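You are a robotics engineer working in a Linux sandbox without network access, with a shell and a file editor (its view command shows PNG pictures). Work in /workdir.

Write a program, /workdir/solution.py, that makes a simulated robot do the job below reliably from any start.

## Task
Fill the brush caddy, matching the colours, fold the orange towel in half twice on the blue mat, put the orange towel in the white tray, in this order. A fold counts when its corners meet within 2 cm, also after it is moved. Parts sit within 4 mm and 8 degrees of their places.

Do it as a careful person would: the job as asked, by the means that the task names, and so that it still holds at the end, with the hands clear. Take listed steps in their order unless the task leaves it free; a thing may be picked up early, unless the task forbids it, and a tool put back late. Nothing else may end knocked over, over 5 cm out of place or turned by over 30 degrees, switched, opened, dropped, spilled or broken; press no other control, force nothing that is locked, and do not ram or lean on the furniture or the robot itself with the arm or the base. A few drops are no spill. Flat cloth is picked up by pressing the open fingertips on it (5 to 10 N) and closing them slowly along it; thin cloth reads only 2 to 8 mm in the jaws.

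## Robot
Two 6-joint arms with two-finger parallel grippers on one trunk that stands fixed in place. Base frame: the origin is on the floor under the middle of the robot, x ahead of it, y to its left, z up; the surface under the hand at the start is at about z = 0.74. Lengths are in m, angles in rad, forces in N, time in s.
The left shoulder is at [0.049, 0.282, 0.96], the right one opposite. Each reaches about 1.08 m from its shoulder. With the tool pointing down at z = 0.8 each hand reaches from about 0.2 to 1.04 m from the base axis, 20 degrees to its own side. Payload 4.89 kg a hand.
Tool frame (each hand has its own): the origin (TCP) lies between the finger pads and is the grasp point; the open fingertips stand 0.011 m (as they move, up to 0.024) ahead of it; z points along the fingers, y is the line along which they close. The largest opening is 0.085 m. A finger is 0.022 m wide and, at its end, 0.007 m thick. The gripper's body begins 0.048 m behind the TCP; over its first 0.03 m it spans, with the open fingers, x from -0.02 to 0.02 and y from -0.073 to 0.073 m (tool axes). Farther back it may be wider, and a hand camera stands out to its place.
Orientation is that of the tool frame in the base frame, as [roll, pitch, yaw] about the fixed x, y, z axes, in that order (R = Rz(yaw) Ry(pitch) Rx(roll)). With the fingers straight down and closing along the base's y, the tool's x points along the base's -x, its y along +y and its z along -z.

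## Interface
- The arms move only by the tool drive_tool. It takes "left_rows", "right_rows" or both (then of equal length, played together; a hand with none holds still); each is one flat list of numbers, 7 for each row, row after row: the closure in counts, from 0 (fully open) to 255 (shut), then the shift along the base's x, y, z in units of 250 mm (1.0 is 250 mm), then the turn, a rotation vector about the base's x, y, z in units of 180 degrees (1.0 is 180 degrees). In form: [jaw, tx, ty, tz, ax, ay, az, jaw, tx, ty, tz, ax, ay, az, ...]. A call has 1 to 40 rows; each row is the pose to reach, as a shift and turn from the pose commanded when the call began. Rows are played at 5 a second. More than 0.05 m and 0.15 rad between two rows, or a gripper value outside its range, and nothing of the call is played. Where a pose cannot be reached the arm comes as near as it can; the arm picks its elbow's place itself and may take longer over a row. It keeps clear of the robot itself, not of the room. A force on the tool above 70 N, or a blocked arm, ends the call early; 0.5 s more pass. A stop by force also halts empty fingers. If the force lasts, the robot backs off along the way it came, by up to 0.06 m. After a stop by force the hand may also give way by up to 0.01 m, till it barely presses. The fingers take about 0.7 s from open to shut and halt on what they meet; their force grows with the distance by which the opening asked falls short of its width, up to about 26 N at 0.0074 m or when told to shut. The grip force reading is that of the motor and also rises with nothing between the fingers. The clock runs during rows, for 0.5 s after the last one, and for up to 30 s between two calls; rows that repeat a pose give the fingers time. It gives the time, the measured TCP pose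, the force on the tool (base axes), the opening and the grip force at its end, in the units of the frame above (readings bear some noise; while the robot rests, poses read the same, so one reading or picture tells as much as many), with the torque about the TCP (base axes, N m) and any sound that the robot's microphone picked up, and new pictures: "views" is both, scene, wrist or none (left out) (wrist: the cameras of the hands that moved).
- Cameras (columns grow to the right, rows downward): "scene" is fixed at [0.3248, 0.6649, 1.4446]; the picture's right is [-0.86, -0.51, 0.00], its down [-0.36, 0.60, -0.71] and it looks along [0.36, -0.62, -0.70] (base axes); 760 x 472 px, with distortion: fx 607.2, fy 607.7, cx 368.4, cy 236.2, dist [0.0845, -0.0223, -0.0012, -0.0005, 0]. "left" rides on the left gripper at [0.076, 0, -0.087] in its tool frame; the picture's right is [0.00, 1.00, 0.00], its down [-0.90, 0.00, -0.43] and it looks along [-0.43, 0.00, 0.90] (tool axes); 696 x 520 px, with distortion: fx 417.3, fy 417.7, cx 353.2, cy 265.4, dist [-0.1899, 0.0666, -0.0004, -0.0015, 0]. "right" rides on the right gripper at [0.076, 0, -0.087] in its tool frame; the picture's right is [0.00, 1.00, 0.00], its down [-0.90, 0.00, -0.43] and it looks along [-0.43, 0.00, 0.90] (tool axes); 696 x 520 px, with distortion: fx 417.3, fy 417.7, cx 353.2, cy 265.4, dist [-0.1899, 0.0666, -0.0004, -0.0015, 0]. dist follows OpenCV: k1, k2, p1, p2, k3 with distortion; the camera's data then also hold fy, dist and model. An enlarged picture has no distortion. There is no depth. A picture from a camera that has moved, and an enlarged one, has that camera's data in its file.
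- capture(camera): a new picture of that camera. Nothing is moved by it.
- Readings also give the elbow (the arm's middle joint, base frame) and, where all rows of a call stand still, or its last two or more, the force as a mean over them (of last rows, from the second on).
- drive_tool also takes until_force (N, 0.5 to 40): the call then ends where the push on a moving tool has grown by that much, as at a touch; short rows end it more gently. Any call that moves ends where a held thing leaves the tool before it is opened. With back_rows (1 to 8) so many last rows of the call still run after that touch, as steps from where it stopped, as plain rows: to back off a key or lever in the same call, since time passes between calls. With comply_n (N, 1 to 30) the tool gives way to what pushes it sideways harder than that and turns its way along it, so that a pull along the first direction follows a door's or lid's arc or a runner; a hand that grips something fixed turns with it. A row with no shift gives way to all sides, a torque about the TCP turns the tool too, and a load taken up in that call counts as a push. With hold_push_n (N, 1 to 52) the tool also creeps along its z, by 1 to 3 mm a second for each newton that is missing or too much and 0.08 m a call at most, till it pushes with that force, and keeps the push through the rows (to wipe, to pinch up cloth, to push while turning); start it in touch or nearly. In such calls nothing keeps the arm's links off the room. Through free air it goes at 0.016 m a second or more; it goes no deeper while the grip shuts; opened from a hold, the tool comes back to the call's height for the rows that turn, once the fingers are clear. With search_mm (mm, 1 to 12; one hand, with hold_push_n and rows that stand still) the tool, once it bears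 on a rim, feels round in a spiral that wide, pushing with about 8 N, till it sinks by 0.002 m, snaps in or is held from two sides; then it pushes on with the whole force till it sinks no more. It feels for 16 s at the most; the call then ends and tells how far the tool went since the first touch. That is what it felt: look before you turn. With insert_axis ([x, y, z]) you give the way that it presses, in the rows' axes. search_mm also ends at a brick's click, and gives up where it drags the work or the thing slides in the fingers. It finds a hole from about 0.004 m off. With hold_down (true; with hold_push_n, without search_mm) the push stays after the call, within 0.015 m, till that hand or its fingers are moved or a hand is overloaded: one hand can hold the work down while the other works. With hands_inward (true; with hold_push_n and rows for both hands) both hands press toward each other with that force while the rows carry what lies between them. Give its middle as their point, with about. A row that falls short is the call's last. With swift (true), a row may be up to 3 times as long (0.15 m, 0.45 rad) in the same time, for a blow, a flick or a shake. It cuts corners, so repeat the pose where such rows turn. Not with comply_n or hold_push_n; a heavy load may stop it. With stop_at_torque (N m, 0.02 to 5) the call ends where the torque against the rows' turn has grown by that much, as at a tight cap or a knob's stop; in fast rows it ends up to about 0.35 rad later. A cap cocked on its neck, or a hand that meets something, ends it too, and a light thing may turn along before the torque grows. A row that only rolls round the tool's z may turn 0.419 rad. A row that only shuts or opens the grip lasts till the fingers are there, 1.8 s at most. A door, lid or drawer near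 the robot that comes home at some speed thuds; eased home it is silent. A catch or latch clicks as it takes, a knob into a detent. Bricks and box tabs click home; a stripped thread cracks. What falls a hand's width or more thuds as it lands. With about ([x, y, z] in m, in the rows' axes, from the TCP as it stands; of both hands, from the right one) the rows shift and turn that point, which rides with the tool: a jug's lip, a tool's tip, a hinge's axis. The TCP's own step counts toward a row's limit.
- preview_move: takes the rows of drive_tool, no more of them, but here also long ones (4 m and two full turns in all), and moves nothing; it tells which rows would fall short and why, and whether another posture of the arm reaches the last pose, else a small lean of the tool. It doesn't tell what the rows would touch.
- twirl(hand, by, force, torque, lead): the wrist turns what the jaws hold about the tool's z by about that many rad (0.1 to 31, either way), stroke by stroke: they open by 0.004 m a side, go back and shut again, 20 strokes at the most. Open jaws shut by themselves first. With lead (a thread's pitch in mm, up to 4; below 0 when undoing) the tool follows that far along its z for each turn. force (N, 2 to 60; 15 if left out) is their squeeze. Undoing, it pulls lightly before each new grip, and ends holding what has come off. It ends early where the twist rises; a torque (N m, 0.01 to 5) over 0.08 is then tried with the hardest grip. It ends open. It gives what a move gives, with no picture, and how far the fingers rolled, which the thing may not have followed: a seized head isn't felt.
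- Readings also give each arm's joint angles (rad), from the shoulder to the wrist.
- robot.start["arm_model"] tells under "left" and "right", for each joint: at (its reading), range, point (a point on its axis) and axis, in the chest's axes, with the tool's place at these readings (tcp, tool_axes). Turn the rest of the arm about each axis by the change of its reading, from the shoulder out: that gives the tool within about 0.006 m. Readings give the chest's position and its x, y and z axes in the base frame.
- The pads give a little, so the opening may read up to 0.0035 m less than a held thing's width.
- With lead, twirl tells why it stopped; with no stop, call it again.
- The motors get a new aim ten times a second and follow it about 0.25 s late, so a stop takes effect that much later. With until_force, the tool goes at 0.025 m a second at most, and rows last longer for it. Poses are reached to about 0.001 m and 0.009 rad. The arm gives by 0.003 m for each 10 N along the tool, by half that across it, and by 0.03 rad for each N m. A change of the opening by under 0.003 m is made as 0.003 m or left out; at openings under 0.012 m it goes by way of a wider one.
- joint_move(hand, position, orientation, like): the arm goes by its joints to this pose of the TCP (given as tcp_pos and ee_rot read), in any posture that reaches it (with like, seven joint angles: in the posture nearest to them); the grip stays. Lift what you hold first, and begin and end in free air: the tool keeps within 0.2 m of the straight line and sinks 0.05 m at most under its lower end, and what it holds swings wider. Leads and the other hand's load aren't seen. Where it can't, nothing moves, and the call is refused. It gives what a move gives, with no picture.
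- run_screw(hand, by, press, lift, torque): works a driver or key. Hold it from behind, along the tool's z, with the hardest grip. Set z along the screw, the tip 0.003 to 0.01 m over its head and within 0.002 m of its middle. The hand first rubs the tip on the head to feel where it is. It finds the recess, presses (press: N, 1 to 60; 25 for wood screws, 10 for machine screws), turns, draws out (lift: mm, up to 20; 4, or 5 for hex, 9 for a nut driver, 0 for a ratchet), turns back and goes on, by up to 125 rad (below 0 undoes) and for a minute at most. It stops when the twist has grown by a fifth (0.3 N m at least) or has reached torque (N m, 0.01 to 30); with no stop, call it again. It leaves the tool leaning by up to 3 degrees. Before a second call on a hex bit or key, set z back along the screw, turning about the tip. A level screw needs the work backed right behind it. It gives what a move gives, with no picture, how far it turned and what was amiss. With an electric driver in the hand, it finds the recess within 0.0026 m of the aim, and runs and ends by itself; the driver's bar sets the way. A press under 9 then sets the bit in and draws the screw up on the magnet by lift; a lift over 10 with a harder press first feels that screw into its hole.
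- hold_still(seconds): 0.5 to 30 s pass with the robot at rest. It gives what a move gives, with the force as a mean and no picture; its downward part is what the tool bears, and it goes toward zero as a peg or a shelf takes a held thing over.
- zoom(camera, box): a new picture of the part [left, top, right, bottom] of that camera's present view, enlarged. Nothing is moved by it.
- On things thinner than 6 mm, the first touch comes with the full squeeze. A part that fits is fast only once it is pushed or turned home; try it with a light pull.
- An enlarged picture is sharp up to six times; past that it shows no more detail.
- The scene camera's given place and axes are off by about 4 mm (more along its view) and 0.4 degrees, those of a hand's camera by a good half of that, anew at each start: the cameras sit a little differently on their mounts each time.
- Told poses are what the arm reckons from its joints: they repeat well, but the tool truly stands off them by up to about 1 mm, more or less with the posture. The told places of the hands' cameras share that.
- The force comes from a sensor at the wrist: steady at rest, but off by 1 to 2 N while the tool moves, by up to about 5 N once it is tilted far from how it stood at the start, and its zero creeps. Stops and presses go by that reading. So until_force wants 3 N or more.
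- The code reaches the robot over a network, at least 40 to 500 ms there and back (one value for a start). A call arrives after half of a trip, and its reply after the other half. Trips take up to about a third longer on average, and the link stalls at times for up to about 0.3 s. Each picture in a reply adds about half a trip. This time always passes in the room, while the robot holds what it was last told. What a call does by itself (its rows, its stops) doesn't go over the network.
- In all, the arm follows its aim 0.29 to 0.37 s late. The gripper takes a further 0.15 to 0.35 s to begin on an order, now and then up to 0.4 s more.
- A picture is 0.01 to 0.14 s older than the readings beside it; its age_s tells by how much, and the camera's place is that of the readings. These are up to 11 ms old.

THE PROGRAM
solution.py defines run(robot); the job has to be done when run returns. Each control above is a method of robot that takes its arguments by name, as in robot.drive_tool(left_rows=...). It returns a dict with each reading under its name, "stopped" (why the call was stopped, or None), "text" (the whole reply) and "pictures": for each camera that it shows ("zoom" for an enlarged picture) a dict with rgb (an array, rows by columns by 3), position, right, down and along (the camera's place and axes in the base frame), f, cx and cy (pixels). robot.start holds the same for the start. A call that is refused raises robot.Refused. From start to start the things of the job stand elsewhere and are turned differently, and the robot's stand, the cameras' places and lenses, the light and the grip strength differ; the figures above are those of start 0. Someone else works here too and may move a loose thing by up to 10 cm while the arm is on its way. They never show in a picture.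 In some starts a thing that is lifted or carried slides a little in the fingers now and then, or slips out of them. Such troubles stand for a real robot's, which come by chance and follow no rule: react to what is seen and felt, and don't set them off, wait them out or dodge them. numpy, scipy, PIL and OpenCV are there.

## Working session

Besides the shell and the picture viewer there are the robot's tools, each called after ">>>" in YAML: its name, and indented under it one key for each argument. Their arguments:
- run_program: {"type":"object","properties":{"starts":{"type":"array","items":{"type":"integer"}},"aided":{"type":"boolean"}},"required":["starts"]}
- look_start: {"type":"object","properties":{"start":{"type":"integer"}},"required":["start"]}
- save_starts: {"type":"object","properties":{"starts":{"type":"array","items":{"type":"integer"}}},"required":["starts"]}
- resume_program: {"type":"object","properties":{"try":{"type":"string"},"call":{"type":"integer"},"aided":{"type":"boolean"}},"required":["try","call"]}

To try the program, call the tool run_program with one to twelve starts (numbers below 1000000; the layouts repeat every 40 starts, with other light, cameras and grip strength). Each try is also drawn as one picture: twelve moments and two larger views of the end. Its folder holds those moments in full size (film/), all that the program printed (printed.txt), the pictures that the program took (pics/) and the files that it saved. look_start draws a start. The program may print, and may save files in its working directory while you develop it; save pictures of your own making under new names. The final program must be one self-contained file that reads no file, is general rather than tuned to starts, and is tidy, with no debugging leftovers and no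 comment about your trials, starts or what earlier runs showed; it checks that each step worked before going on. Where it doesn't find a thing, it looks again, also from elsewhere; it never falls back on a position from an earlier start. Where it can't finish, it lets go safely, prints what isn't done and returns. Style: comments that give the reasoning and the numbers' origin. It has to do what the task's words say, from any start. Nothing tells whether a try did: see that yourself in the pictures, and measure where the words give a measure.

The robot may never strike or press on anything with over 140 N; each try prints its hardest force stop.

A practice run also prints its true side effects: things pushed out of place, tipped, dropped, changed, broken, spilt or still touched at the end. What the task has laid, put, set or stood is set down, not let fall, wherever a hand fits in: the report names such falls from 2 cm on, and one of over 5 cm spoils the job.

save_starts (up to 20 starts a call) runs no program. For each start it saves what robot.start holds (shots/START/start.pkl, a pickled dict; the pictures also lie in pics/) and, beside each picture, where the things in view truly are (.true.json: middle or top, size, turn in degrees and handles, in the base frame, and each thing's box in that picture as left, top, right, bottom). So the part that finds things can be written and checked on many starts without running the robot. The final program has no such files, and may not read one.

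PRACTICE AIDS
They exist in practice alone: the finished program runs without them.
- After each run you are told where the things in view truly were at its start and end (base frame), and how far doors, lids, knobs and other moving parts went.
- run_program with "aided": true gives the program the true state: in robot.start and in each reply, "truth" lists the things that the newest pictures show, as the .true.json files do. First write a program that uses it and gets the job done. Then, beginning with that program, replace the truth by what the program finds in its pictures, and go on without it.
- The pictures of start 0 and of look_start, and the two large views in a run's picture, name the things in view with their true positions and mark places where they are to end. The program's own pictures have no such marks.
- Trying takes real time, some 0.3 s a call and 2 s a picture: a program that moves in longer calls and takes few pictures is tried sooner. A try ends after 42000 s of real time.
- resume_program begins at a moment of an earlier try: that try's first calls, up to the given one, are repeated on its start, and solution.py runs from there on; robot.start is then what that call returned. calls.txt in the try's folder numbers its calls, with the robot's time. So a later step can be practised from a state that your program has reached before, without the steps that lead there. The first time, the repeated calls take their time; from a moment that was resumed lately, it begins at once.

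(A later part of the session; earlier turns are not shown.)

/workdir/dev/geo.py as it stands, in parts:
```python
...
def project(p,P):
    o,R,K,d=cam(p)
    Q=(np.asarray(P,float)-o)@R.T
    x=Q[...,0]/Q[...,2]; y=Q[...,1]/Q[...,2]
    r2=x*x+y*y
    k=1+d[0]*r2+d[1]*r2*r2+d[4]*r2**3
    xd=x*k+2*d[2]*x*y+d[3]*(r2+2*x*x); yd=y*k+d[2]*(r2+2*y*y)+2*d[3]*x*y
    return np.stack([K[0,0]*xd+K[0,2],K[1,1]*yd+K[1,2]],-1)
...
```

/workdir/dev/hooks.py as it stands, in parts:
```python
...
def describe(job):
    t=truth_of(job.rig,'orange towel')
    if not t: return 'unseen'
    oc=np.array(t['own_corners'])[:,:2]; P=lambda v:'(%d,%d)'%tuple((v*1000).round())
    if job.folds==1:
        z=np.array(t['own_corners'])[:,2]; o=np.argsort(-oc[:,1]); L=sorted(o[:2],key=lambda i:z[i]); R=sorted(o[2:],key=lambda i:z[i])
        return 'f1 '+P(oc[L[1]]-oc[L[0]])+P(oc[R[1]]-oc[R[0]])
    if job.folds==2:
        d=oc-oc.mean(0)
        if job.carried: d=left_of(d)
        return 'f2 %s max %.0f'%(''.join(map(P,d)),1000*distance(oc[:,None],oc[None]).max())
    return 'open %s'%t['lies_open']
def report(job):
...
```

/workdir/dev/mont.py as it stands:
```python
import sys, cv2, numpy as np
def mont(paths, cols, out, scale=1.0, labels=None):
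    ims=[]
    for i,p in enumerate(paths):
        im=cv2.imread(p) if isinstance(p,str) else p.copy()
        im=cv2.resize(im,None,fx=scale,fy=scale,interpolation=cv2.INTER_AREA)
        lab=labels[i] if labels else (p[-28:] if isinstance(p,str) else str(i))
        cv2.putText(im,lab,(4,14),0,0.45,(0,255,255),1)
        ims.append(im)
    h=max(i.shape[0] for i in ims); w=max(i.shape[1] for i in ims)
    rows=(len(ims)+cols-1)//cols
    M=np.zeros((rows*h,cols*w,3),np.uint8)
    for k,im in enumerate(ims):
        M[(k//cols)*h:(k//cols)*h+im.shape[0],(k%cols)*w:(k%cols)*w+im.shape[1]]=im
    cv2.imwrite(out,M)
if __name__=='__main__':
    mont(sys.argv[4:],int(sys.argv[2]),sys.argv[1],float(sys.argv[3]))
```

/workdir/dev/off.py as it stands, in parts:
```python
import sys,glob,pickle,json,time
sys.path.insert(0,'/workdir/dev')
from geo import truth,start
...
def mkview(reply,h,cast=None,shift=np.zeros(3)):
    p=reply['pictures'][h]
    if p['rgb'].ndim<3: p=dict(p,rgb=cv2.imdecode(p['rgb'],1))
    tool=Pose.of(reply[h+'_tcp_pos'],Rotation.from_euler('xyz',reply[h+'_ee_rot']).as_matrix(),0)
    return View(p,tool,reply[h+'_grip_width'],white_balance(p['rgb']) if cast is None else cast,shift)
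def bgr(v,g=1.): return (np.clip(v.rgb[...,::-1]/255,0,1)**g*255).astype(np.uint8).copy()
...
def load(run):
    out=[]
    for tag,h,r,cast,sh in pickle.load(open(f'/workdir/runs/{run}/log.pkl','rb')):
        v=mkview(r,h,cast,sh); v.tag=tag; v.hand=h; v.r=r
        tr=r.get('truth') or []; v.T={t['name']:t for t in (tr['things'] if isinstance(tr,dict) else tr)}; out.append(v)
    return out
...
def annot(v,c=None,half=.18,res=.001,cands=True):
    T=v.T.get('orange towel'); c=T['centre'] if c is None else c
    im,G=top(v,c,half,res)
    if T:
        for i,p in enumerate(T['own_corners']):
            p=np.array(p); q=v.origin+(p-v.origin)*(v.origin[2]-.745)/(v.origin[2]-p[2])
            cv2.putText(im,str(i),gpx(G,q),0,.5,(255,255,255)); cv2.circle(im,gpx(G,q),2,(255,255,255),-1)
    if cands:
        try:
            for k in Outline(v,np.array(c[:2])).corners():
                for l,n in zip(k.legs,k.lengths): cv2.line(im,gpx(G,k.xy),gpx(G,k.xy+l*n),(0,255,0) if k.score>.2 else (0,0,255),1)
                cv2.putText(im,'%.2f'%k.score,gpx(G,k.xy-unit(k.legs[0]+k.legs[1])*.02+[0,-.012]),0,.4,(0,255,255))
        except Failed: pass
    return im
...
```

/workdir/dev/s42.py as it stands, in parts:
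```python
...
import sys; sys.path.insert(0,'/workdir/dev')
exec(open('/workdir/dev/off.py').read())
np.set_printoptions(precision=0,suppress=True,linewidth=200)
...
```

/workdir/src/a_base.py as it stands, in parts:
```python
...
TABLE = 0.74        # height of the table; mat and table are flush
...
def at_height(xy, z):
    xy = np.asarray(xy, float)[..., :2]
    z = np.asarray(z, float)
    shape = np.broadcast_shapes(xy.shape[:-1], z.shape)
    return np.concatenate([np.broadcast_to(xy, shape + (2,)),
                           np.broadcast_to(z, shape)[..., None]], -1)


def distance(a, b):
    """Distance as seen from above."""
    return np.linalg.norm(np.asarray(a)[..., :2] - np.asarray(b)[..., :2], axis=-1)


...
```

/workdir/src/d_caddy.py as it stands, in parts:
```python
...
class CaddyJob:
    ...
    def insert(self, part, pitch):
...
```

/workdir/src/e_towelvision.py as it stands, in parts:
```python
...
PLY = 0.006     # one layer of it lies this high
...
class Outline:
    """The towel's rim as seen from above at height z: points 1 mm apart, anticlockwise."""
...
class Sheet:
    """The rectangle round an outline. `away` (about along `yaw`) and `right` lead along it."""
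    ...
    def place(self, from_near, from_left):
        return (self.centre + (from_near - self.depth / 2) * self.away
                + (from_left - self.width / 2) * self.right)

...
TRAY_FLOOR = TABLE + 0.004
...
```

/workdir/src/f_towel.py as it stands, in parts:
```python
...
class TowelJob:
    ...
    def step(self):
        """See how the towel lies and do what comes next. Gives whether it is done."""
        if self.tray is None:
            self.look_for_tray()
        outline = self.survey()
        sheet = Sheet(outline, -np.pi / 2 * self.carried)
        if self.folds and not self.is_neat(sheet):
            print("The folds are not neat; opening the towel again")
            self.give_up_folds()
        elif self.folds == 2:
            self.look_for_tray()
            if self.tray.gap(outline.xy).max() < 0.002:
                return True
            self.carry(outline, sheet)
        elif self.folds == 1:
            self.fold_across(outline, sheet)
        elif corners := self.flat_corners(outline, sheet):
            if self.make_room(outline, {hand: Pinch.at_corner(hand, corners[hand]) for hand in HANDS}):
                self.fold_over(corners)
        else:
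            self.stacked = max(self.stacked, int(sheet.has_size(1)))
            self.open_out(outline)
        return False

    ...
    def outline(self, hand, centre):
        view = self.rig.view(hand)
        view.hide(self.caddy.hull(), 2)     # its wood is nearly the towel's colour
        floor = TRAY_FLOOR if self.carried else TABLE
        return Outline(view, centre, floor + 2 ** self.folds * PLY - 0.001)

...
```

>>> run_program:
  starts: [125,171,127,142,158,178]
  aided: true

```text
start 125: the program ran to its end; ended at 1492 s after 611 calls; force stops 0; side effects: none; picture: runs/069_start125/film.png
truly, at the start (base frame, m): brush caddy middle [0.619, 0.237, 0.758], turned 161.0 degrees; red dauber brush middle [0.337, 0.174, 0.784], turned 90.0 degrees; green dauber brush middle [0.332, 0.395, 0.784], turned 32.0 degrees; yellow dauber brush middle [0.317, 0.294, 0.784], turned -145.0 degrees; black dauber brush middle [0.37, 0.295, 0.784], turned 169.0 degrees; teal bottle middle [0.471, 0.207, 0.79], turned 152.0 degrees; purple bottle middle [0.48, 0.282, 0.79], turned 33.0 degrees; orange towel middle [0.509, -0.048, 0.759], its own corners [[0.408, 0.007, 0.743], [0.447, -0.106, 0.743], [0.57, -0.175, 0.743], [0.481, -0.026, 0.786]], 34% lying open; blue mat top [0.495, -0.08, 0.74], turned 90.0 degrees
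truly, at the end (base frame, m): brush caddy middle [0.62, 0.24, 0.758], turned 158.0 degrees; red dauber brush middle [0.683, 0.245, 0.792], turned 113.0 degrees; green dauber brush middle [0.631, 0.266, 0.792], turned 18.0 degrees; yellow dauber brush middle [0.579, 0.287, 0.792], turned -142.0 degrees; black dauber brush middle [0.609, 0.214, 0.792], turned 86.0 degrees; teal bottle middle [0.661, 0.195, 0.798], turned -127.0 degrees; purple bottle middle [0.557, 0.235, 0.798], turned -15.0 degrees; orange towel middle [0.458, -0.429, 0.758], its own corners [[0.386, -0.371, 0.747], [0.389, -0.353, 0.767], [0.39, -0.353, 0.755], [0.378, -0.359, 0.747]], 26% lying open; blue mat top [0.495, -0.08, 0.74], turned 90.0 degrees; tray top [0.455, -0.43, 0.744], turned -90.0 degrees; white tray middle [0.455, -0.43, 0.755], turned -90.0 degrees
t241 open 0.34 234x163 0.86 | spread 1 2  t296 open 1.0 320x316 0.97 | spread 0 3 far t353 open 1.0 318x317 0.98 | t389 f1 (-5,-14)(5,-1) | t434 f2 (0,11)(-2,1)(3,-7)(-2,-6) max 18 est 21 | The folds are not neat; opening the towel again
t438 open 0.27 164x167 0.97 | hang 0? peel3- peel3+ t483 open 0.19 159x192 0.65 | hang None t518 open 0.28 231x165 0.74 | spread 3 0 far t576 open 0.73 327x275 0.79 | spread 0 1 far t633 open 1.0 315x318 0.98 | t670 f1 (9,-22)(13,-7) | t711 f2 (-5,6)(-7,4)(6,-6)(7,-4) max 16 est 5 | t746 f2 (-7,4)(-9,8)(9,-5)(7,-5) max 22 est 8 | FORCED The folds are not neat; opening the towel again
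t751 open 0.27 169x171 0.95 | hang 0 peel3+ t787 open 0.57 434x193 0.66 | spread X 2 far t843 open 0.76 284x335 0.78 | spread 0 3  t897 open 1.0 318x318 0.98 | t934 f1 (-2,-18)(2,-4) | t976 f2 (-1,-2)(-1,6)(0,0)(1,-4) max 10 est 8 | t1010 f2 (0,-7)(-2,3)(2,12)(0,-9) max 21 est 22 | The folds are not neat; opening the towel again
t1015 open 0.27 175x165 0.94 | hang None t1049 open 0.42 171x358 0.67 | hang 3 peel3- peel3- peel2- peel2- peel1- peel1+ t1128 open 0.5 234x350 0.60 | spread 2 3  the hands would meet; looking again
t1168 open 0.66 278x284 0.65 | spread X 3  t1232 open 0.46 297x199 0.76 | hang None t1267 open 0.51 367x178 0.75 | spread X 3 far t1324 open 0.52 211x362 0.67 | spread 2 3  t1379 open 1.0 317x318 0.97 | t1416 f1 (3,-18)(-2,-4) | t1458 f2 (3,-2)(-1,5)(-2,4)(0,-7) max 12 est 9 | t1492 f2 (12,0)(-6,3)(-6,4)(0,-8) max 18 est 8 | Done: the caddy is filled and the folded towel lies in the tray.

start 171: the program ran to its end; ended at 1646 s after 671 calls; force stops 0; side effects: none; picture: runs/069_start171/film.png
truly, at the start (base frame, m): brush caddy middle [0.644, -0.057, 0.758], turned -92.0 degrees; red dauber brush middle [0.762, -0.047, 0.784], turned -76.0 degrees; green dauber brush middle [0.549, -0.017, 0.784], turned 162.0 degrees; yellow dauber brush middle [0.483, -0.036, 0.784], turned 123.0 degrees; black dauber brush middle [0.425, 0.015, 0.784], turned -81.0 degrees; teal bottle middle [0.48, -0.108, 0.79], turned 13.0 degrees; purple bottle middle [0.411, -0.113, 0.79], turned 130.0 degrees; orange towel middle [0.657, -0.364, 0.761], its own corners [[0.581, -0.29, 0.743], [0.593, -0.407, 0.743], [0.685, -0.491, 0.744], [0.615, -0.305, 0.784]], 27% lying open; blue mat top [0.595, -0.38, 0.74], turned 90.0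 degrees; tray top [0.555, -0.73, 0.744], turned -90.0 degrees; white tray middle [0.555, -0.73, 0.755], turned -90.0 degrees
truly, at the end (base frame, m): brush caddy middle [0.645, -0.058, 0.758], turned -92.0 degrees; red dauber brush middle [0.618, -0.001, 0.792], turned -80.0 degrees; green dauber brush middle [0.617, -0.058, 0.792], turned 118.0 degrees; yellow dauber brush middle [0.616, -0.114, 0.792], turned 104.0 degrees; black dauber brush middle [0.673, -0.059, 0.792], turned -42.0 degrees; teal bottle middle [0.674, -0.002, 0.798], turned 7.0 degrees; purple bottle middle [0.67, -0.115, 0.798], turned 140.0 degrees; orange towel middle [0.549, -0.728, 0.756], its own corners [[0.477, -0.652, 0.756], [0.474, -0.649, 0.747], [0.485, -0.653, 0.747], [0.486, -0.648, 0.767]], 26% lying open; blue mat top [0.595, -0.38, 0.74], turned 90.0 degrees; tray top [0.555, -0.73, 0.744], turned -90.0 degrees; white tray middle [0.555, -0.73, 0.755], turned -90.0 degrees
t218 open 0.27 153x222 0.76 | shove [-0.06  0.08] t236 open 0.3 161x235 0.75 | spread 1 2  t298 open 0.99 320x317 0.96 | t336 f1 (-4,-18)(2,-3) | t379 f2 (3,8)(1,-3)(-1,-5)(-3,-2) max 13 est 15 | t414 f2 (3,7)(2,-7)(-3,-5)(-4,4) max 14 est 14 | FORCED The folds are not neat; opening the towel again
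t419 open 0.27 171x171 0.93 | hang None t456 open 0.46 363x200 0.62 | hang 2 peel3- peel3- peel2- peel2- peel1- peel1+ t536 open 0.42 367x189 0.58 | shove [-0.04  0.1 ] t556 open 0.45 376x223 0.51 | spread 3 2  the left hand has no room at its corner; looking again
t595 open 0.47 350x251 0.51 | shove [ 0.01 -0.02] t611 open 0.48 359x246 0.52 | spread 3 1  the hands would meet; looking again
t652 open 0.52 349x263 0.54 | shove [-0.02 -0.04] t671 open 0.53 374x247 0.55 | spread 2 1  t730 open 0.93 309x322 0.91 | spread 2 1  t785 open 1.0 318x318 0.98 | t826 f1 (-3,-18)(-3,-3) | t874 f2 (3,4)(0,1)(-2,-5)(-1,1) max 10 est 18 | t909 f2 (7,5)(2,-5)(-3,-5)(-4,3) max 14 est 20 | The folds are not neat; opening the towel again
t914 open 0.27 176x166 0.95 | hang 2 peel3+ t946 open 0.65 249x376 0.69 | spread 3 X  t1001 open 0.89 307x332 0.86 | spread 3 0 far t1062 open 1.0 317x318 0.98 | t1101 f1 (-1,16)(2,2) | t1150 f2 (1,1)(0,-3)(1,-5)(-2,7) max 12 est 12 | t1184 f2 (5,12)(2,-6)(1,-9)(-7,2) max 21 est 25 | The folds are not neat; opening the towel again
t1189 open 0.27 176x169 0.95 | hang None t1225 open 0.44 336x187 0.68 | hang 1 peel3- peel3- peel2- peel2- peel1+ t1298 open 0.57 284x317 0.63 | spread 1 2  t1353 open 0.98 319x315 0.98 | t1391 f1 (-13,-16)(-2,-4) | t1434 f2 (11,9)(-2,0)(-6,-6)(-3,-3) max 23 est 21 | The folds are not neat; opening the towel again
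t1439 open 0.28 162x169 0.96 | hang 2 peel3+ t1472 open 0.5 232x326 0.65 | spread 0 1  t1530 open 1.0 319x316 0.98 | t1568 f1 (0,-16)(-3,-3) | t1612 f2 (0,-2)(0,-4)(3,-1)(-2,8) max 12 est 8 | t1646 f2 (1,-4)(-2,-7)(2,5)(-3,6) max 12 est 15 | Done: the caddy is filled and the folded towel lies in the tray.

start 127: the program ran to its end; ended at 1024 s after 436 calls; force stops 0; side effects: none; picture: runs/069_start127/film.png
truly, at the start (base frame, m): brush caddy middle [0.658, 0.347, 0.758], turned 98.0 degrees; red dauber brush middle [0.688, 0.149, 0.784], turned -83.0 degrees; green dauber brush middle [0.503, 0.163, 0.784], turned 52.0 degrees; yellow dauber brush middle [0.509, 0.389, 0.784], turned 51.0 degrees; black dauber brush middle [0.595, 0.15, 0.784], turned -165.0 degrees; teal bottle middle [0.843, 0.237, 0.79], turned 169.0 degrees; purple bottle middle [0.496, 0.312, 0.79], turned 159.0 degrees; orange towel middle [0.76, -0.109, 0.759], its own corners [[0.7, -0.013, 0.743], [0.682, -0.129, 0.743], [0.77, -0.256, 0.743], [0.749, -0.024, 0.775]], 30% lying open; blue mat top [0.695, -0.08, 0.74], turned 90.0 degrees; tray top [0.655, -0.43, 0.744], turned -90.0 degrees
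truly, at the end (base frame, m): brush caddy middle [0.657, 0.348, 0.758], turned 98.0 degrees; red dauber brush middle [0.692, 0.296, 0.792], turned -70.0 degrees; green dauber brush middle [0.684, 0.352, 0.792], turned 24.0 degrees; yellow dauber brush middle [0.676, 0.407, 0.792], turned -33.0 degrees; black dauber brush middle [0.629, 0.344, 0.792], turned -134.0 degrees; teal bottle middle [0.637, 0.289, 0.798], turned 147.0 degrees; purple bottle middle [0.62, 0.4, 0.798], turned 136.0 degrees; orange towel middle [0.65, -0.426, 0.758], its own corners [[0.586, -0.357, 0.747], [0.576, -0.351, 0.747], [0.576, -0.352, 0.766], [0.585, -0.346, 0.77]], 26% lying open; blue mat top [0.695, -0.08, 0.74], turned 90.0 degrees; tray top [0.655, -0.43, 0.744], turned -90.0 degrees; white tray middle [0.655, -0.43, 0.755], turned -90.0 degrees
t214 open 0.3 155x248 0.75 | spread 1 2  t270 open 1.0 317x316 0.98 | t306 f1 (-4,-14)(0,-3) | t350 f2 (2,5)(2,-3)(-2,-3)(-2,0) max 9 est 13 | t383 f2 (2,5)(3,-7)(0,-6)(-4,8) max 17 est 17 | FORCED The folds are not neat; opening the towel again
t388 open 0.27 173x167 0.93 | hang None t422 open 0.45 385x160 0.70 | hang 2 peel3- peel3- peel2- peel2- peel1- peel1+ t499 open 0.47 373x189 0.65 | spread 2 3 far t557 open 0.95 316x321 0.92 | spread 2 3 far t614 open 0.99 319x317 0.98 | t652 f1 (-6,15)(4,-6) | t698 f2 (1,-2)(1,-7)(-2,5)(-2,4) max 12 est 13 | t730 f2 (3,-1)(0,-9)(-5,1)(2,9) max 18 est 20 | The folds are not neat; opening the towel again
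t735 open 0.27 174x167 0.93 | hang None t769 open 0.38 301x165 0.76 | hang 3 peel3+ stopped in row 11 (right hand): the held thing left the tool; the commanded pose is now the measured one; looking again
t799 open 0.33 301x148 0.74 | spread 0 1?  t857 open 0.57 269x345 0.60 | spread 3 0 far t910 open 0.98 317x315 0.96 | t947 f1 (0,-18)(8,-6) | t991 f2 (-3,1)(5,-5)(1,-2)(-2,5) max 12 est 10 | t1024 f2 (5,5)(-1,-5)(0,-5)(-6,4) max 12 est 19 | Done: the caddy is filled and the folded towel lies in the tray.

start 142: the program ran to its end; ended at 758 s after 313 calls; force stops 0; side effects: none; picture: runs/069_start142/film.png
truly, at the start (base frame, m): brush caddy middle [0.839, 0.147, 0.758], turned 55.0 degrees; red dauber brush middle [0.586, 0.222, 0.784], turned -59.0 degrees; green dauber brush middle [0.6, 0.275, 0.784], turned -179.0 degrees; yellow dauber brush middle [0.777, 0.288, 0.784], turned -39.0 degrees; black dauber brush middle [0.52, 0.282, 0.784], turned 22.0 degrees; teal bottle middle [0.717, 0.325, 0.79], turned 38.0 degrees; purple bottle middle [0.652, 0.43, 0.79], turned -142.0 degrees; orange towel middle [0.659, -0.094, 0.759], its own corners [[0.612, 0.005, 0.743], [0.579, -0.113, 0.743], [0.637, -0.237, 0.743], [0.663, -0.001, 0.761]], 29% lying open; blue mat top [0.695, -0.08, 0.74], turned 90.0 degrees; tray top [0.655, -0.43, 0.744], turned -90.0 degrees; white tray middle [0.655, -0.43, 0.755], turned -90.0 degrees
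truly, at the end (base frame, m): brush caddy middle [0.84, 0.148, 0.758], turned 55.0 degrees; red dauber brush middle [0.832, 0.085, 0.792], turned 2.0 degrees; green dauber brush middle [0.864, 0.132, 0.792], turned -132.0 degrees; yellow dauber brush middle [0.896, 0.178, 0.792], turned 1.0 degrees; black dauber brush middle [0.817, 0.163, 0.792], turned 8.0 degrees; teal bottle middle [0.786, 0.117, 0.798], turned 58.0 degrees; purple bottle middle [0.85, 0.21, 0.798], turned -135.0 degrees; orange towel middle [0.652, -0.429, 0.757], its own corners [[0.578, -0.355, 0.758], [0.564, -0.359, 0.747], [0.581, -0.382, 0.747], [0.578, -0.359, 0.766]], 26% lying open; blue mat top [0.695, -0.08, 0.74], turned 90.0 degrees; tray top [0.655, -0.432, 0.744], turned -89.0 degrees; white tray middle [0.655, -0.432, 0.755], turned -89.0 degrees
t215 open 0.29 158x238 0.75 | spread 1 2  t270 open 1.0 317x318 0.97 | t315 f1 (-7,-12)(1,-2) | t357 f2 (3,8)(-1,0)(-1,-6)(-2,-3) max 15 est 16 | t390 f2 (0,6)(-2,-4)(2,-8)(-1,6) max 14 est 12 | FORCED The folds are not neat; opening the towel again
t395 open 0.26 169x165 0.95 | hang None t431 open 0.38 284x164 0.81 | hang 3 peel3- peel3- peel2- peel2- peel1+ t504 open 0.68 411x232 0.72 | spread 3 X  t556 open 0.66 297x287 0.78 | spread 3 2 far t615 open 0.98 317x317 0.97 | t668 f1 (-7,-16)(24,18) | t710 f2 (-16,-3)(21,12)(0,-8)(-5,-1) max 40 est 10 | shove [-0.05  0.01] t725 f2 (-15,-3)(22,11)(1,-10)(-6,1) max 40 est 11 | t758 f2 (-9,3)(-5,-11)(18,6)(-5,3) max 29 est 16 | Done: the caddy is filled and the folded towel lies in the tray.

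start 158: the program ran to its end; ended at 1268 s after 468 calls; force stops 0; side effects: none; picture: runs/069_start158/film.png
truly, at the start (base frame, m): brush caddy middle [0.893, 0.123, 0.758], turned -23.0 degrees; red dauber brush middle [0.89, 0.334, 0.784], turned -108.0 degrees; green dauber brush middle [0.786, 0.319, 0.784], turned 120.0 degrees; yellow dauber brush middle [0.709, 0.168, 0.784], turned -170.0 degrees; black dauber brush middle [0.632, 0.277, 0.784], turned 101.0 degrees; teal bottle middle [0.704, 0.418, 0.79], turned -168.0 degrees; purple bottle middle [0.632, 0.188, 0.79], turned 67.0 degrees; orange towel middle [0.842, -0.17, 0.759], its own corners [[0.775, -0.082, 0.743], [0.769, -0.203, 0.743], [0.857, -0.317, 0.743], [0.821, -0.081, 0.77]], 30% lying open; blue mat top [0.795, -0.13, 0.74], turned 90.0 degrees; tray top [0.755, -0.48, 0.744], turned -90.0 degrees
truly, at the end (base frame, m): brush caddy middle [0.893, 0.122, 0.758], turned -23.0 degrees; red dauber brush middle [0.831, 0.118, 0.792], turned -121.0 degrees; green dauber brush middle [0.883, 0.096, 0.792], turned 107.0 degrees; yellow dauber brush middle [0.934, 0.074, 0.792], turned -170.0 degrees; black dauber brush middle [0.903, 0.148, 0.792], turned 161.0 degrees; teal bottle middle [0.852, 0.17, 0.798], turned -135.0 degrees; purple bottle middle [0.957, 0.126, 0.798], turned 37.0 degrees; orange towel middle [0.749, -0.485, 0.756], its own corners [[0.678, -0.406, 0.752], [0.684, -0.405, 0.747], [0.697, -0.398, 0.767], [0.684, -0.4, 0.766]], 27% lying open; blue mat top [0.795, -0.13, 0.74], turned 90.0 degrees; tray top [0.755, -0.48, 0.744], turned -90.0 degrees; white tray middle [0.755, -0.48, 0.755], turned -90.0 degrees
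the black brush is not between the jaws; looking again
the teal bottle doesn't go into its hole; looking again
the black brush is not where it was seen before; looking again
t429 open 0.3 156x243 0.75 | shove [-0.04  0.04] t449 open 0.32 169x249 0.73 | spread 1 2  t508 open 1.0 318x317 0.96 | t549 f1 (-3,-18)(1,-3) | t596 f2 (3,7)(1,-3)(-1,-4)(-2,0) max 12 est 12 | t632 f2 (0,6)(-1,-6)(-1,-5)(1,4) max 12 est 11 | FORCED The folds are not neat; opening the towel again
t638 open 0.27 170x166 0.94 | hang None t675 open 0.45 310x164 0.86 | hang 3 peel3- peel3- peel2+ t735 open 0.46 383x161 0.73 | spread 3 X  t793 open 0.56 284x293 0.67 | shove [0.03 0.13] t815 open 0.66 309x302 0.68 | spread 2 1 far t877 open 1.0 319x317 0.97 | t918 f1 (-2,-10)(1,-1) | t964 f2 (-2,-8)(-1,-6)(2,12)(0,2) max 19 est 23 | The folds are not neat; opening the towel again
t969 open 0.26 165x165 0.96 | hang 0 peel3+ t1007 open 0.39 285x182 0.75 | shove [-0.03  0.08] t1026 open 0.39 280x186 0.75 | spread 2 X  t1085 open 0.34 161x296 0.69 | spread 2 1 far t1143 open 0.98 316x317 0.96 | t1182 f1 (-3,-11)(3,-2) | t1230 f2 (2,-7)(-2,-5)(0,12)(-2,-1) max 18 est 18 | t1268 f2 (4,-8)(3,-2)(-4,11)(-2,-2) max 21 est 19 | Done: the caddy is filled and the folded towel lies in the tray.

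start 178: the program ran to its end; ended at 1925 s after 774 calls; force stops 0; side effects: none; picture: runs/069_start178/film.png
truly, at the start (base frame, m): brush caddy middle [0.551, 0.066, 0.758], turned -11.0 degrees; red dauber brush middle [0.253, 0.104, 0.784], turned -151.0 degrees; green dauber brush middle [0.349, -0.036, 0.784], turned 87.0 degrees; yellow dauber brush middle [0.509, -0.052, 0.784], turned 176.0 degrees; black dauber brush middle [0.273, 0.017, 0.784], turned 76.0 degrees; teal bottle middle [0.288, -0.065, 0.79], turned 22.0 degrees; purple bottle middle [0.392, 0.109, 0.79], turned 157.0 degrees; orange towel middle [0.511, -0.35, 0.761], its own corners [[0.439, -0.264, 0.743], [0.442, -0.385, 0.743], [0.545, -0.486, 0.743], [0.47, -0.297, 0.789]], 27% lying open; blue mat top [0.445, -0.33, 0.74], turned 90.0 degrees; tray top [0.405, -0.68, 0.744], turned -90.0 degrees; white tray middle [0.405, -0.68, 0.755], turned -90.0 degrees
truly, at the end (base frame, m): brush caddy middle [0.551, 0.066, 0.758], turned -11.0 degrees; red dauber brush middle [0.491, 0.049, 0.792], turned -133.0 degrees; green dauber brush middle [0.545, 0.038, 0.792], turned 71.0 degrees; yellow dauber brush middle [0.601, 0.028, 0.792], turned -173.0 degrees; black dauber brush middle [0.557, 0.094, 0.792], turned 42.0 degrees; teal bottle middle [0.501, 0.104, 0.798], turned 34.0 degrees; purple bottle middle [0.611, 0.084, 0.798], turned 146.0 degrees; orange towel middle [0.449, -0.434, 0.753], its own corners [[0.374, -0.512, 0.76], [0.37, -0.5, 0.764], [0.374, -0.5, 0.743], [0.371, -0.505, 0.748]], 27% lying open; blue mat top [0.445, -0.33, 0.74], turned 90.0 degrees; tray top [0.405, -0.68, 0.744], turned -90.0 degrees; white tray middle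 [0.405, -0.68, 0.755], turned -90.0 degrees
t224 open 0.27 231x151 0.74 | spread 1 2  t282 open 0.99 318x317 0.96 | shove [ 0.02 -0.  ] t301 open 0.98 313x319 0.96 | t339 f1 (-2,-14)(-2,0) | t382 f2 (-3,10)(1,-3)(-1,-4)(1,-3) max 14 est 16 | t419 f2 (-5,10)(1,-7)(1,-5)(4,3) max 18 est 15 | FORCED The folds are not neat; opening the towel again
t424 open 0.26 169x165 0.95 | hang 1 peel3+ t459 open 0.37 334x162 0.65 | spread 0 2?  t519 open 0.43 226x351 0.51 | spread 3 2 far t579 open 1.0 316x319 0.97 | t619 f1 (6,-17)(5,-1) | t665 f2 (5,-1)(2,-6)(-1,-4)(-5,9) max 17 est 19 | The folds are not neat; opening the towel again
t670 open 0.27 166x168 0.95 | hang None t708 open 0.28 182x214 0.70 | hang 2 peel3- peel3- peel2- peel2- peel1+ stopped in row 13 (right hand): the held thing left the tool; the commanded pose is now the measured one; looking again
t773 open 0.22 152x180 0.80 | shove [ 0.06 -0.  ] t789 open 0.23 152x181 0.83 | spread 1? 3  a corner of the towel is not where it should be; looking again
t831 open 0.24 153x178 0.85 | hang None t869 open 0.32 289x160 0.66 | spread 2 0  t928 open 0.94 296x328 0.94 | shove [ 0.03 -0.01] t946 open 0.96 313x319 0.95 | shove [0.03 0.  ] t965 open 0.95 311x320 0.95 | t1003 f1 (2,-14)(-7,-2) | t1044 f2 (4,-8)(0,14)(0,6)(-2,-10) max 24 est 26 | The folds are not neat; opening the towel again
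t1049 open 0.26 166x170 0.92 | hang None t1086 open 0.4 361x171 0.64 | hang 2 peel3- peel3+ t1129 open 0.45 364x167 0.72 | spread 2 3?  t1186 open 0.7 315x300 0.71 | spread 2 1 far t1245 open 0.91 289x323 0.96 | spread 2 1 far t1303 open 0.99 318x315 0.98 | shove [0.03 0.01] t1322 open 0.97 310x317 0.95 | t1360 f1 (0,-5)(0,2) | t1398 f2 (4,-30)(5,-32)(-5,82)(-5,-21) max 114 est 8 | t1435 f2 (-30,-64)(-26,-60)(96,184)(-41,-60) max 280 161x250 0.72 | The folds are not neat; opening the towel again
t1440 open 0.31 265x172 0.72 | hang 3 peel3+ t1481 open 0.49 312x265 0.57 | spread 0 1 far t1542 open 0.67 305x317 0.68 | spread 0 3  t1601 open 1.0 319x319 0.96 | shove [0.03 0.  ] t1619 open 0.94 305x319 0.94 | spread 0 3  t1676 open 0.96 308x322 0.94 | shove [ 0.03 -0.02] t1693 open 0.92 311x322 0.90 | spread 0 3  t1748 open 0.98 317x319 0.95 | shove [ 0.03 -0.  ] t1765 open 0.9 294x320 0.93 | spread 0 3  t1821 open 1.0 318x316 0.98 | shove [0.03 0.  ] t1838 open 0.91 294x323 0.93 | t1877 f1 (1,-16)(-1,-3) | t1924 f2 (2,-8)(-2,4)(2,4)(-1,-1) max 13 est 17 | limit
```

```bash
cd /workdir && cat > dev/s43.py <<'E'
# collect survey pictures of strips and packets into small pickles
import sys; sys.path.insert(0,'/workdir/dev')
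exec(open('/workdir/dev/off.py').read())
os.makedirs('dev/cases',exist_ok=True)
for pat in sys.argv[1:]:
  for run in sorted(glob.glob('runs/'+pat+'*')):
    if not os.path.exists(run+'/log.pkl'): continue
    L=pickle.load(open(run+'/log.pkl','rb')); last=None; n=0
    for i,(tag,h,r,cast,sh) in enumerate(L):
        if 'survey' not in tag or (i+1<len(L) and 'survey' in L[i+1][0] and L[i+1][2]['time_s']-r['time_s']<3.5): continue
        if not r.get('truth'): continue
        T={t['name']:t for t in (r['truth']['things'] if isinstance(r['truth'],dict) else r['truth'])}
        if 'orange towel' not in T: continue
        oc=np.array(T['orange towel']['own_corners']); D=np.sort(distance(oc[:,None],oc[None]),1); op=T['orange towel']['lies_open']
        c=np.array(T['orange towel']['centre'][:2]); carried='white tray' in T and distance(np.array(T['white tray']['centre']),c)<.05
        before=[l[0] for l in L[max(i-4,0):i] if 'survey' not in l[0] and 'tray' not in l[0]][-1:]
        kind='strip' if before and 'fold_over' in before[0] and .4<op<.6 else 'tray' if carried and op<.3 else 'mat' if before and 'fold_across' in before[0] and op<.3 else None
        if not kind or (last is not None and distance(c,last)<.003): continue
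        last=c; p=r['pictures'][h]
        if p['rgb'].ndim==3: p['rgb']=cv2.imencode('.jpg',p['rgb'],[cv2.IMWRITE_JPEG_QUALITY,97,cv2.IMWRITE_JPEG_SAMPLING_FACTOR,cv2.IMWRITE_JPEG_SAMPLING_FACTOR_444])[1]
        pickle.dump((h,r,cast,sh,oc,c),open('dev/cases/%s_%s_%04d.pkl'%(kind,run[5:].replace('start',''),r['time_s']),'wb')); n+=1
E
python3 dev/s43.py 04 05 06; for k in strip mat tray; do ls dev/cases/$k* | wc -l; done
cat > dev/cs.py <<'E'
import sys; sys.path.insert(0,'/workdir/dev')
exec(open('/workdir/dev/off.py').read())
np.set_printoptions(precision=0,suppress=True,linewidth=200)
def cases(pat):
    for f in sorted(glob.glob('/workdir/dev/cases/'+pat+'*')):
        h,r,cast,sh,oc,c=pickle.load(open(f,'rb')); name=os.path.basename(f)[:-4]; kind=name.split('_')[0]
        v=mkview(r,h,cast,sh)
        o=Outline(v,c,(TRAY_FLOOR if kind=='tray' else TABLE)+(2 if kind=='strip' else 4)*PLY-.001); s=Sheet(o,-np.pi/2*(kind=='tray'))
        yield name,v,o,s,oc
def crop(v,s,xy,half=.05,res=.0005,z=None,oc=()):
    t=np.arange(-half,half,res); P=xy-t[:,None,None]*s.away+t[None,:,None]*s.right
    z=z or s.outline.z; uv=v.project(at_height(P,z)).astype('f4'); im=cv2.remap(bgr(v,.9),uv[...,0],uv[...,1],cv2.INTER_CUBIC)
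    def px(q): return (int(((q-xy)@s.right+half)/res),int((-(q-xy)@s.away+half)/res))
    for p in oc:
        q=v.origin+(p-v.origin)*(v.origin[2]-z)/(v.origin[2]-p[2]); cv2.circle(im,px(q[:2]),2,(255,255,255),-1)
    return im,px
def sheet_of(ims,cols,path='/workdir/view/a.png'):
    ims=ims+[ims[0]*0]*(-len(ims)%cols); cv2.imwrite(path,np.vstack([np.hstack(ims[i:i+cols]) for i in range(0,len(ims),cols)]))
E
cat > dev/s44.py <<'E'
exec(open('/workdir/dev/cs.py').read())
ims=[]
for name,v,o,s,oc in cases(sys.argv[1]):
    for side in (0,1):
        im,px=crop(v,s,s.place(.025,side*(s.width-.05)+.025),oc=oc); cv2.putText(im,name[-9:],(2,12),0,.4,(255,255,255)); ims.append(im)
sheet_of(ims[:48],8)
E
python3 dev/s44.py strip_069
```

```text
32
34
52
```

View /workdir/view/a.png

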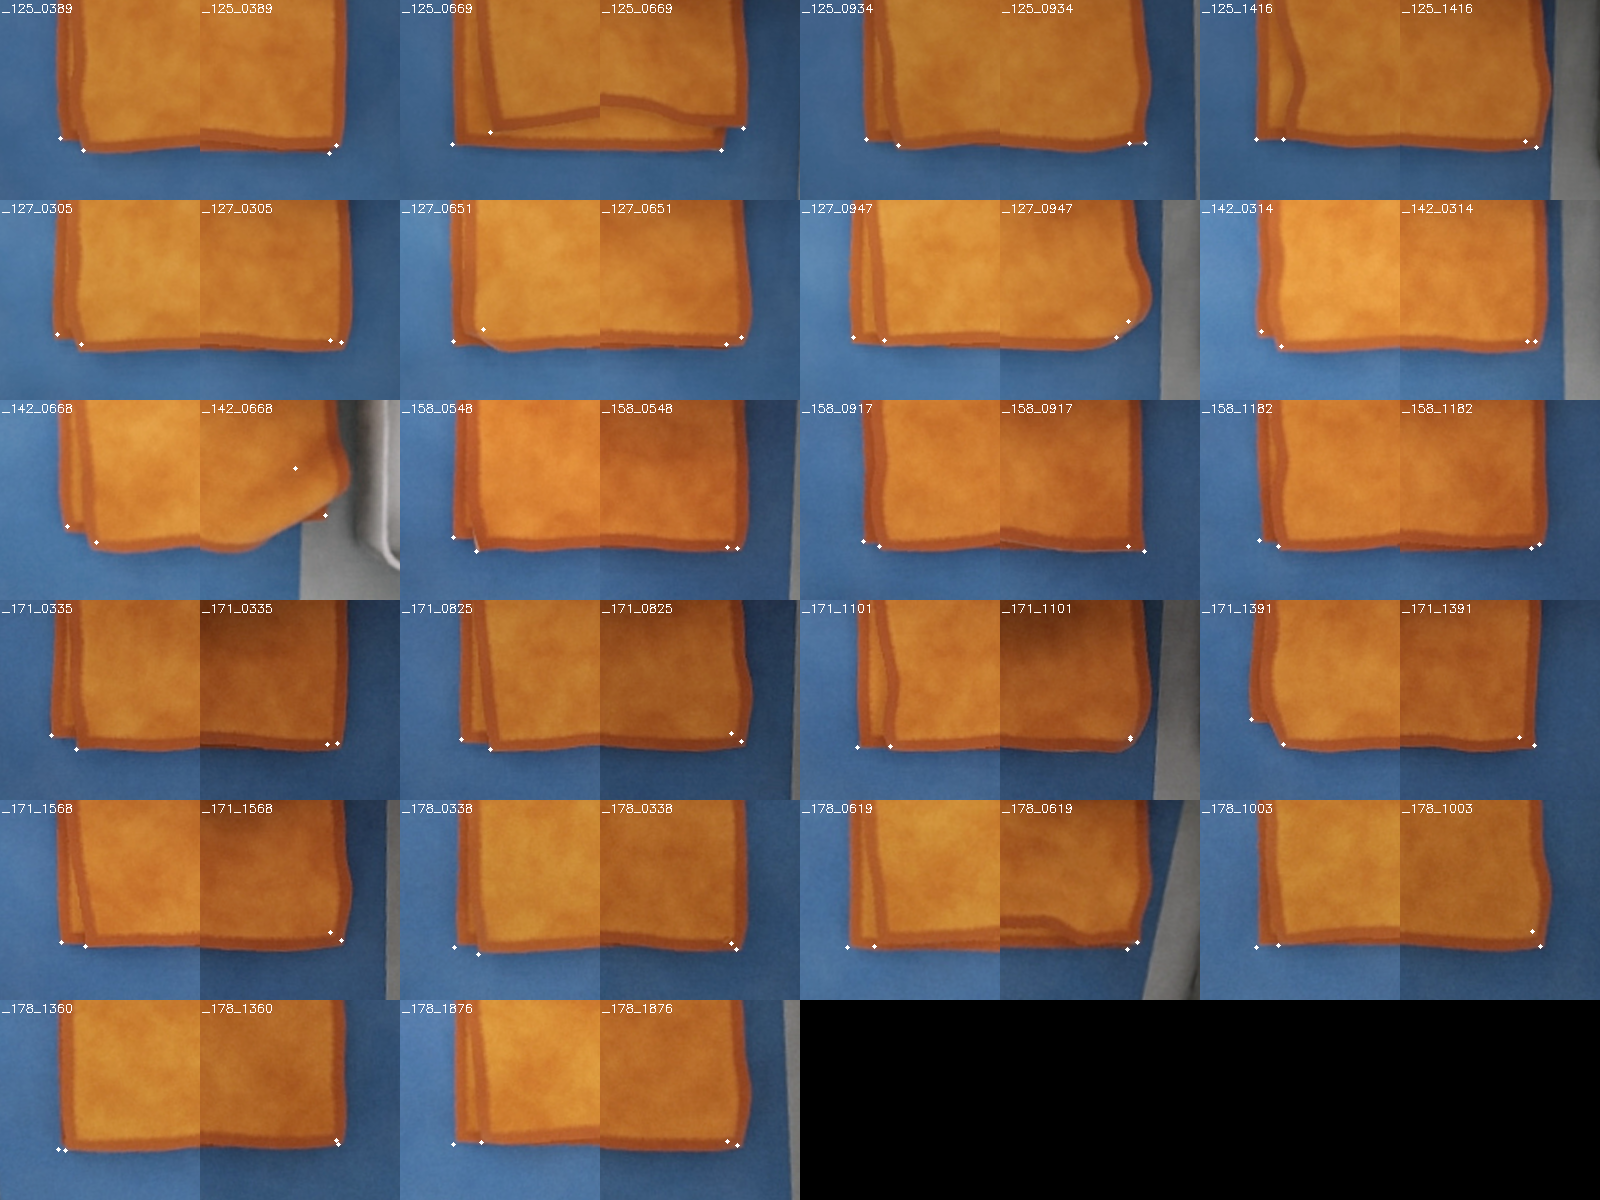

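```bash
cd /workdir && cat > dev/s45.py <<'E'
exec(open('/workdir/dev/cs.py').read())
ims=[]
C=sorted([c for p in sys.argv[1:] for c in cases(p)],key=lambda c:c[0].split('_',1)[1])
for name,v,o,s,oc in C:
    im,px=crop(v,s,s.centre,half=.1,res=.00088,oc=oc); cv2.putText(im,name[0]+name[-9:]+' %.0f'%(1e3*distance(oc[:,None],oc[None]).max()),(2,12),0,.4,(255,255,255)); ims.append(im)
sheet_of(ims[:42],7)
E
python3 dev/s45.py mat_069 tray_069
```

```text
(no output)
```

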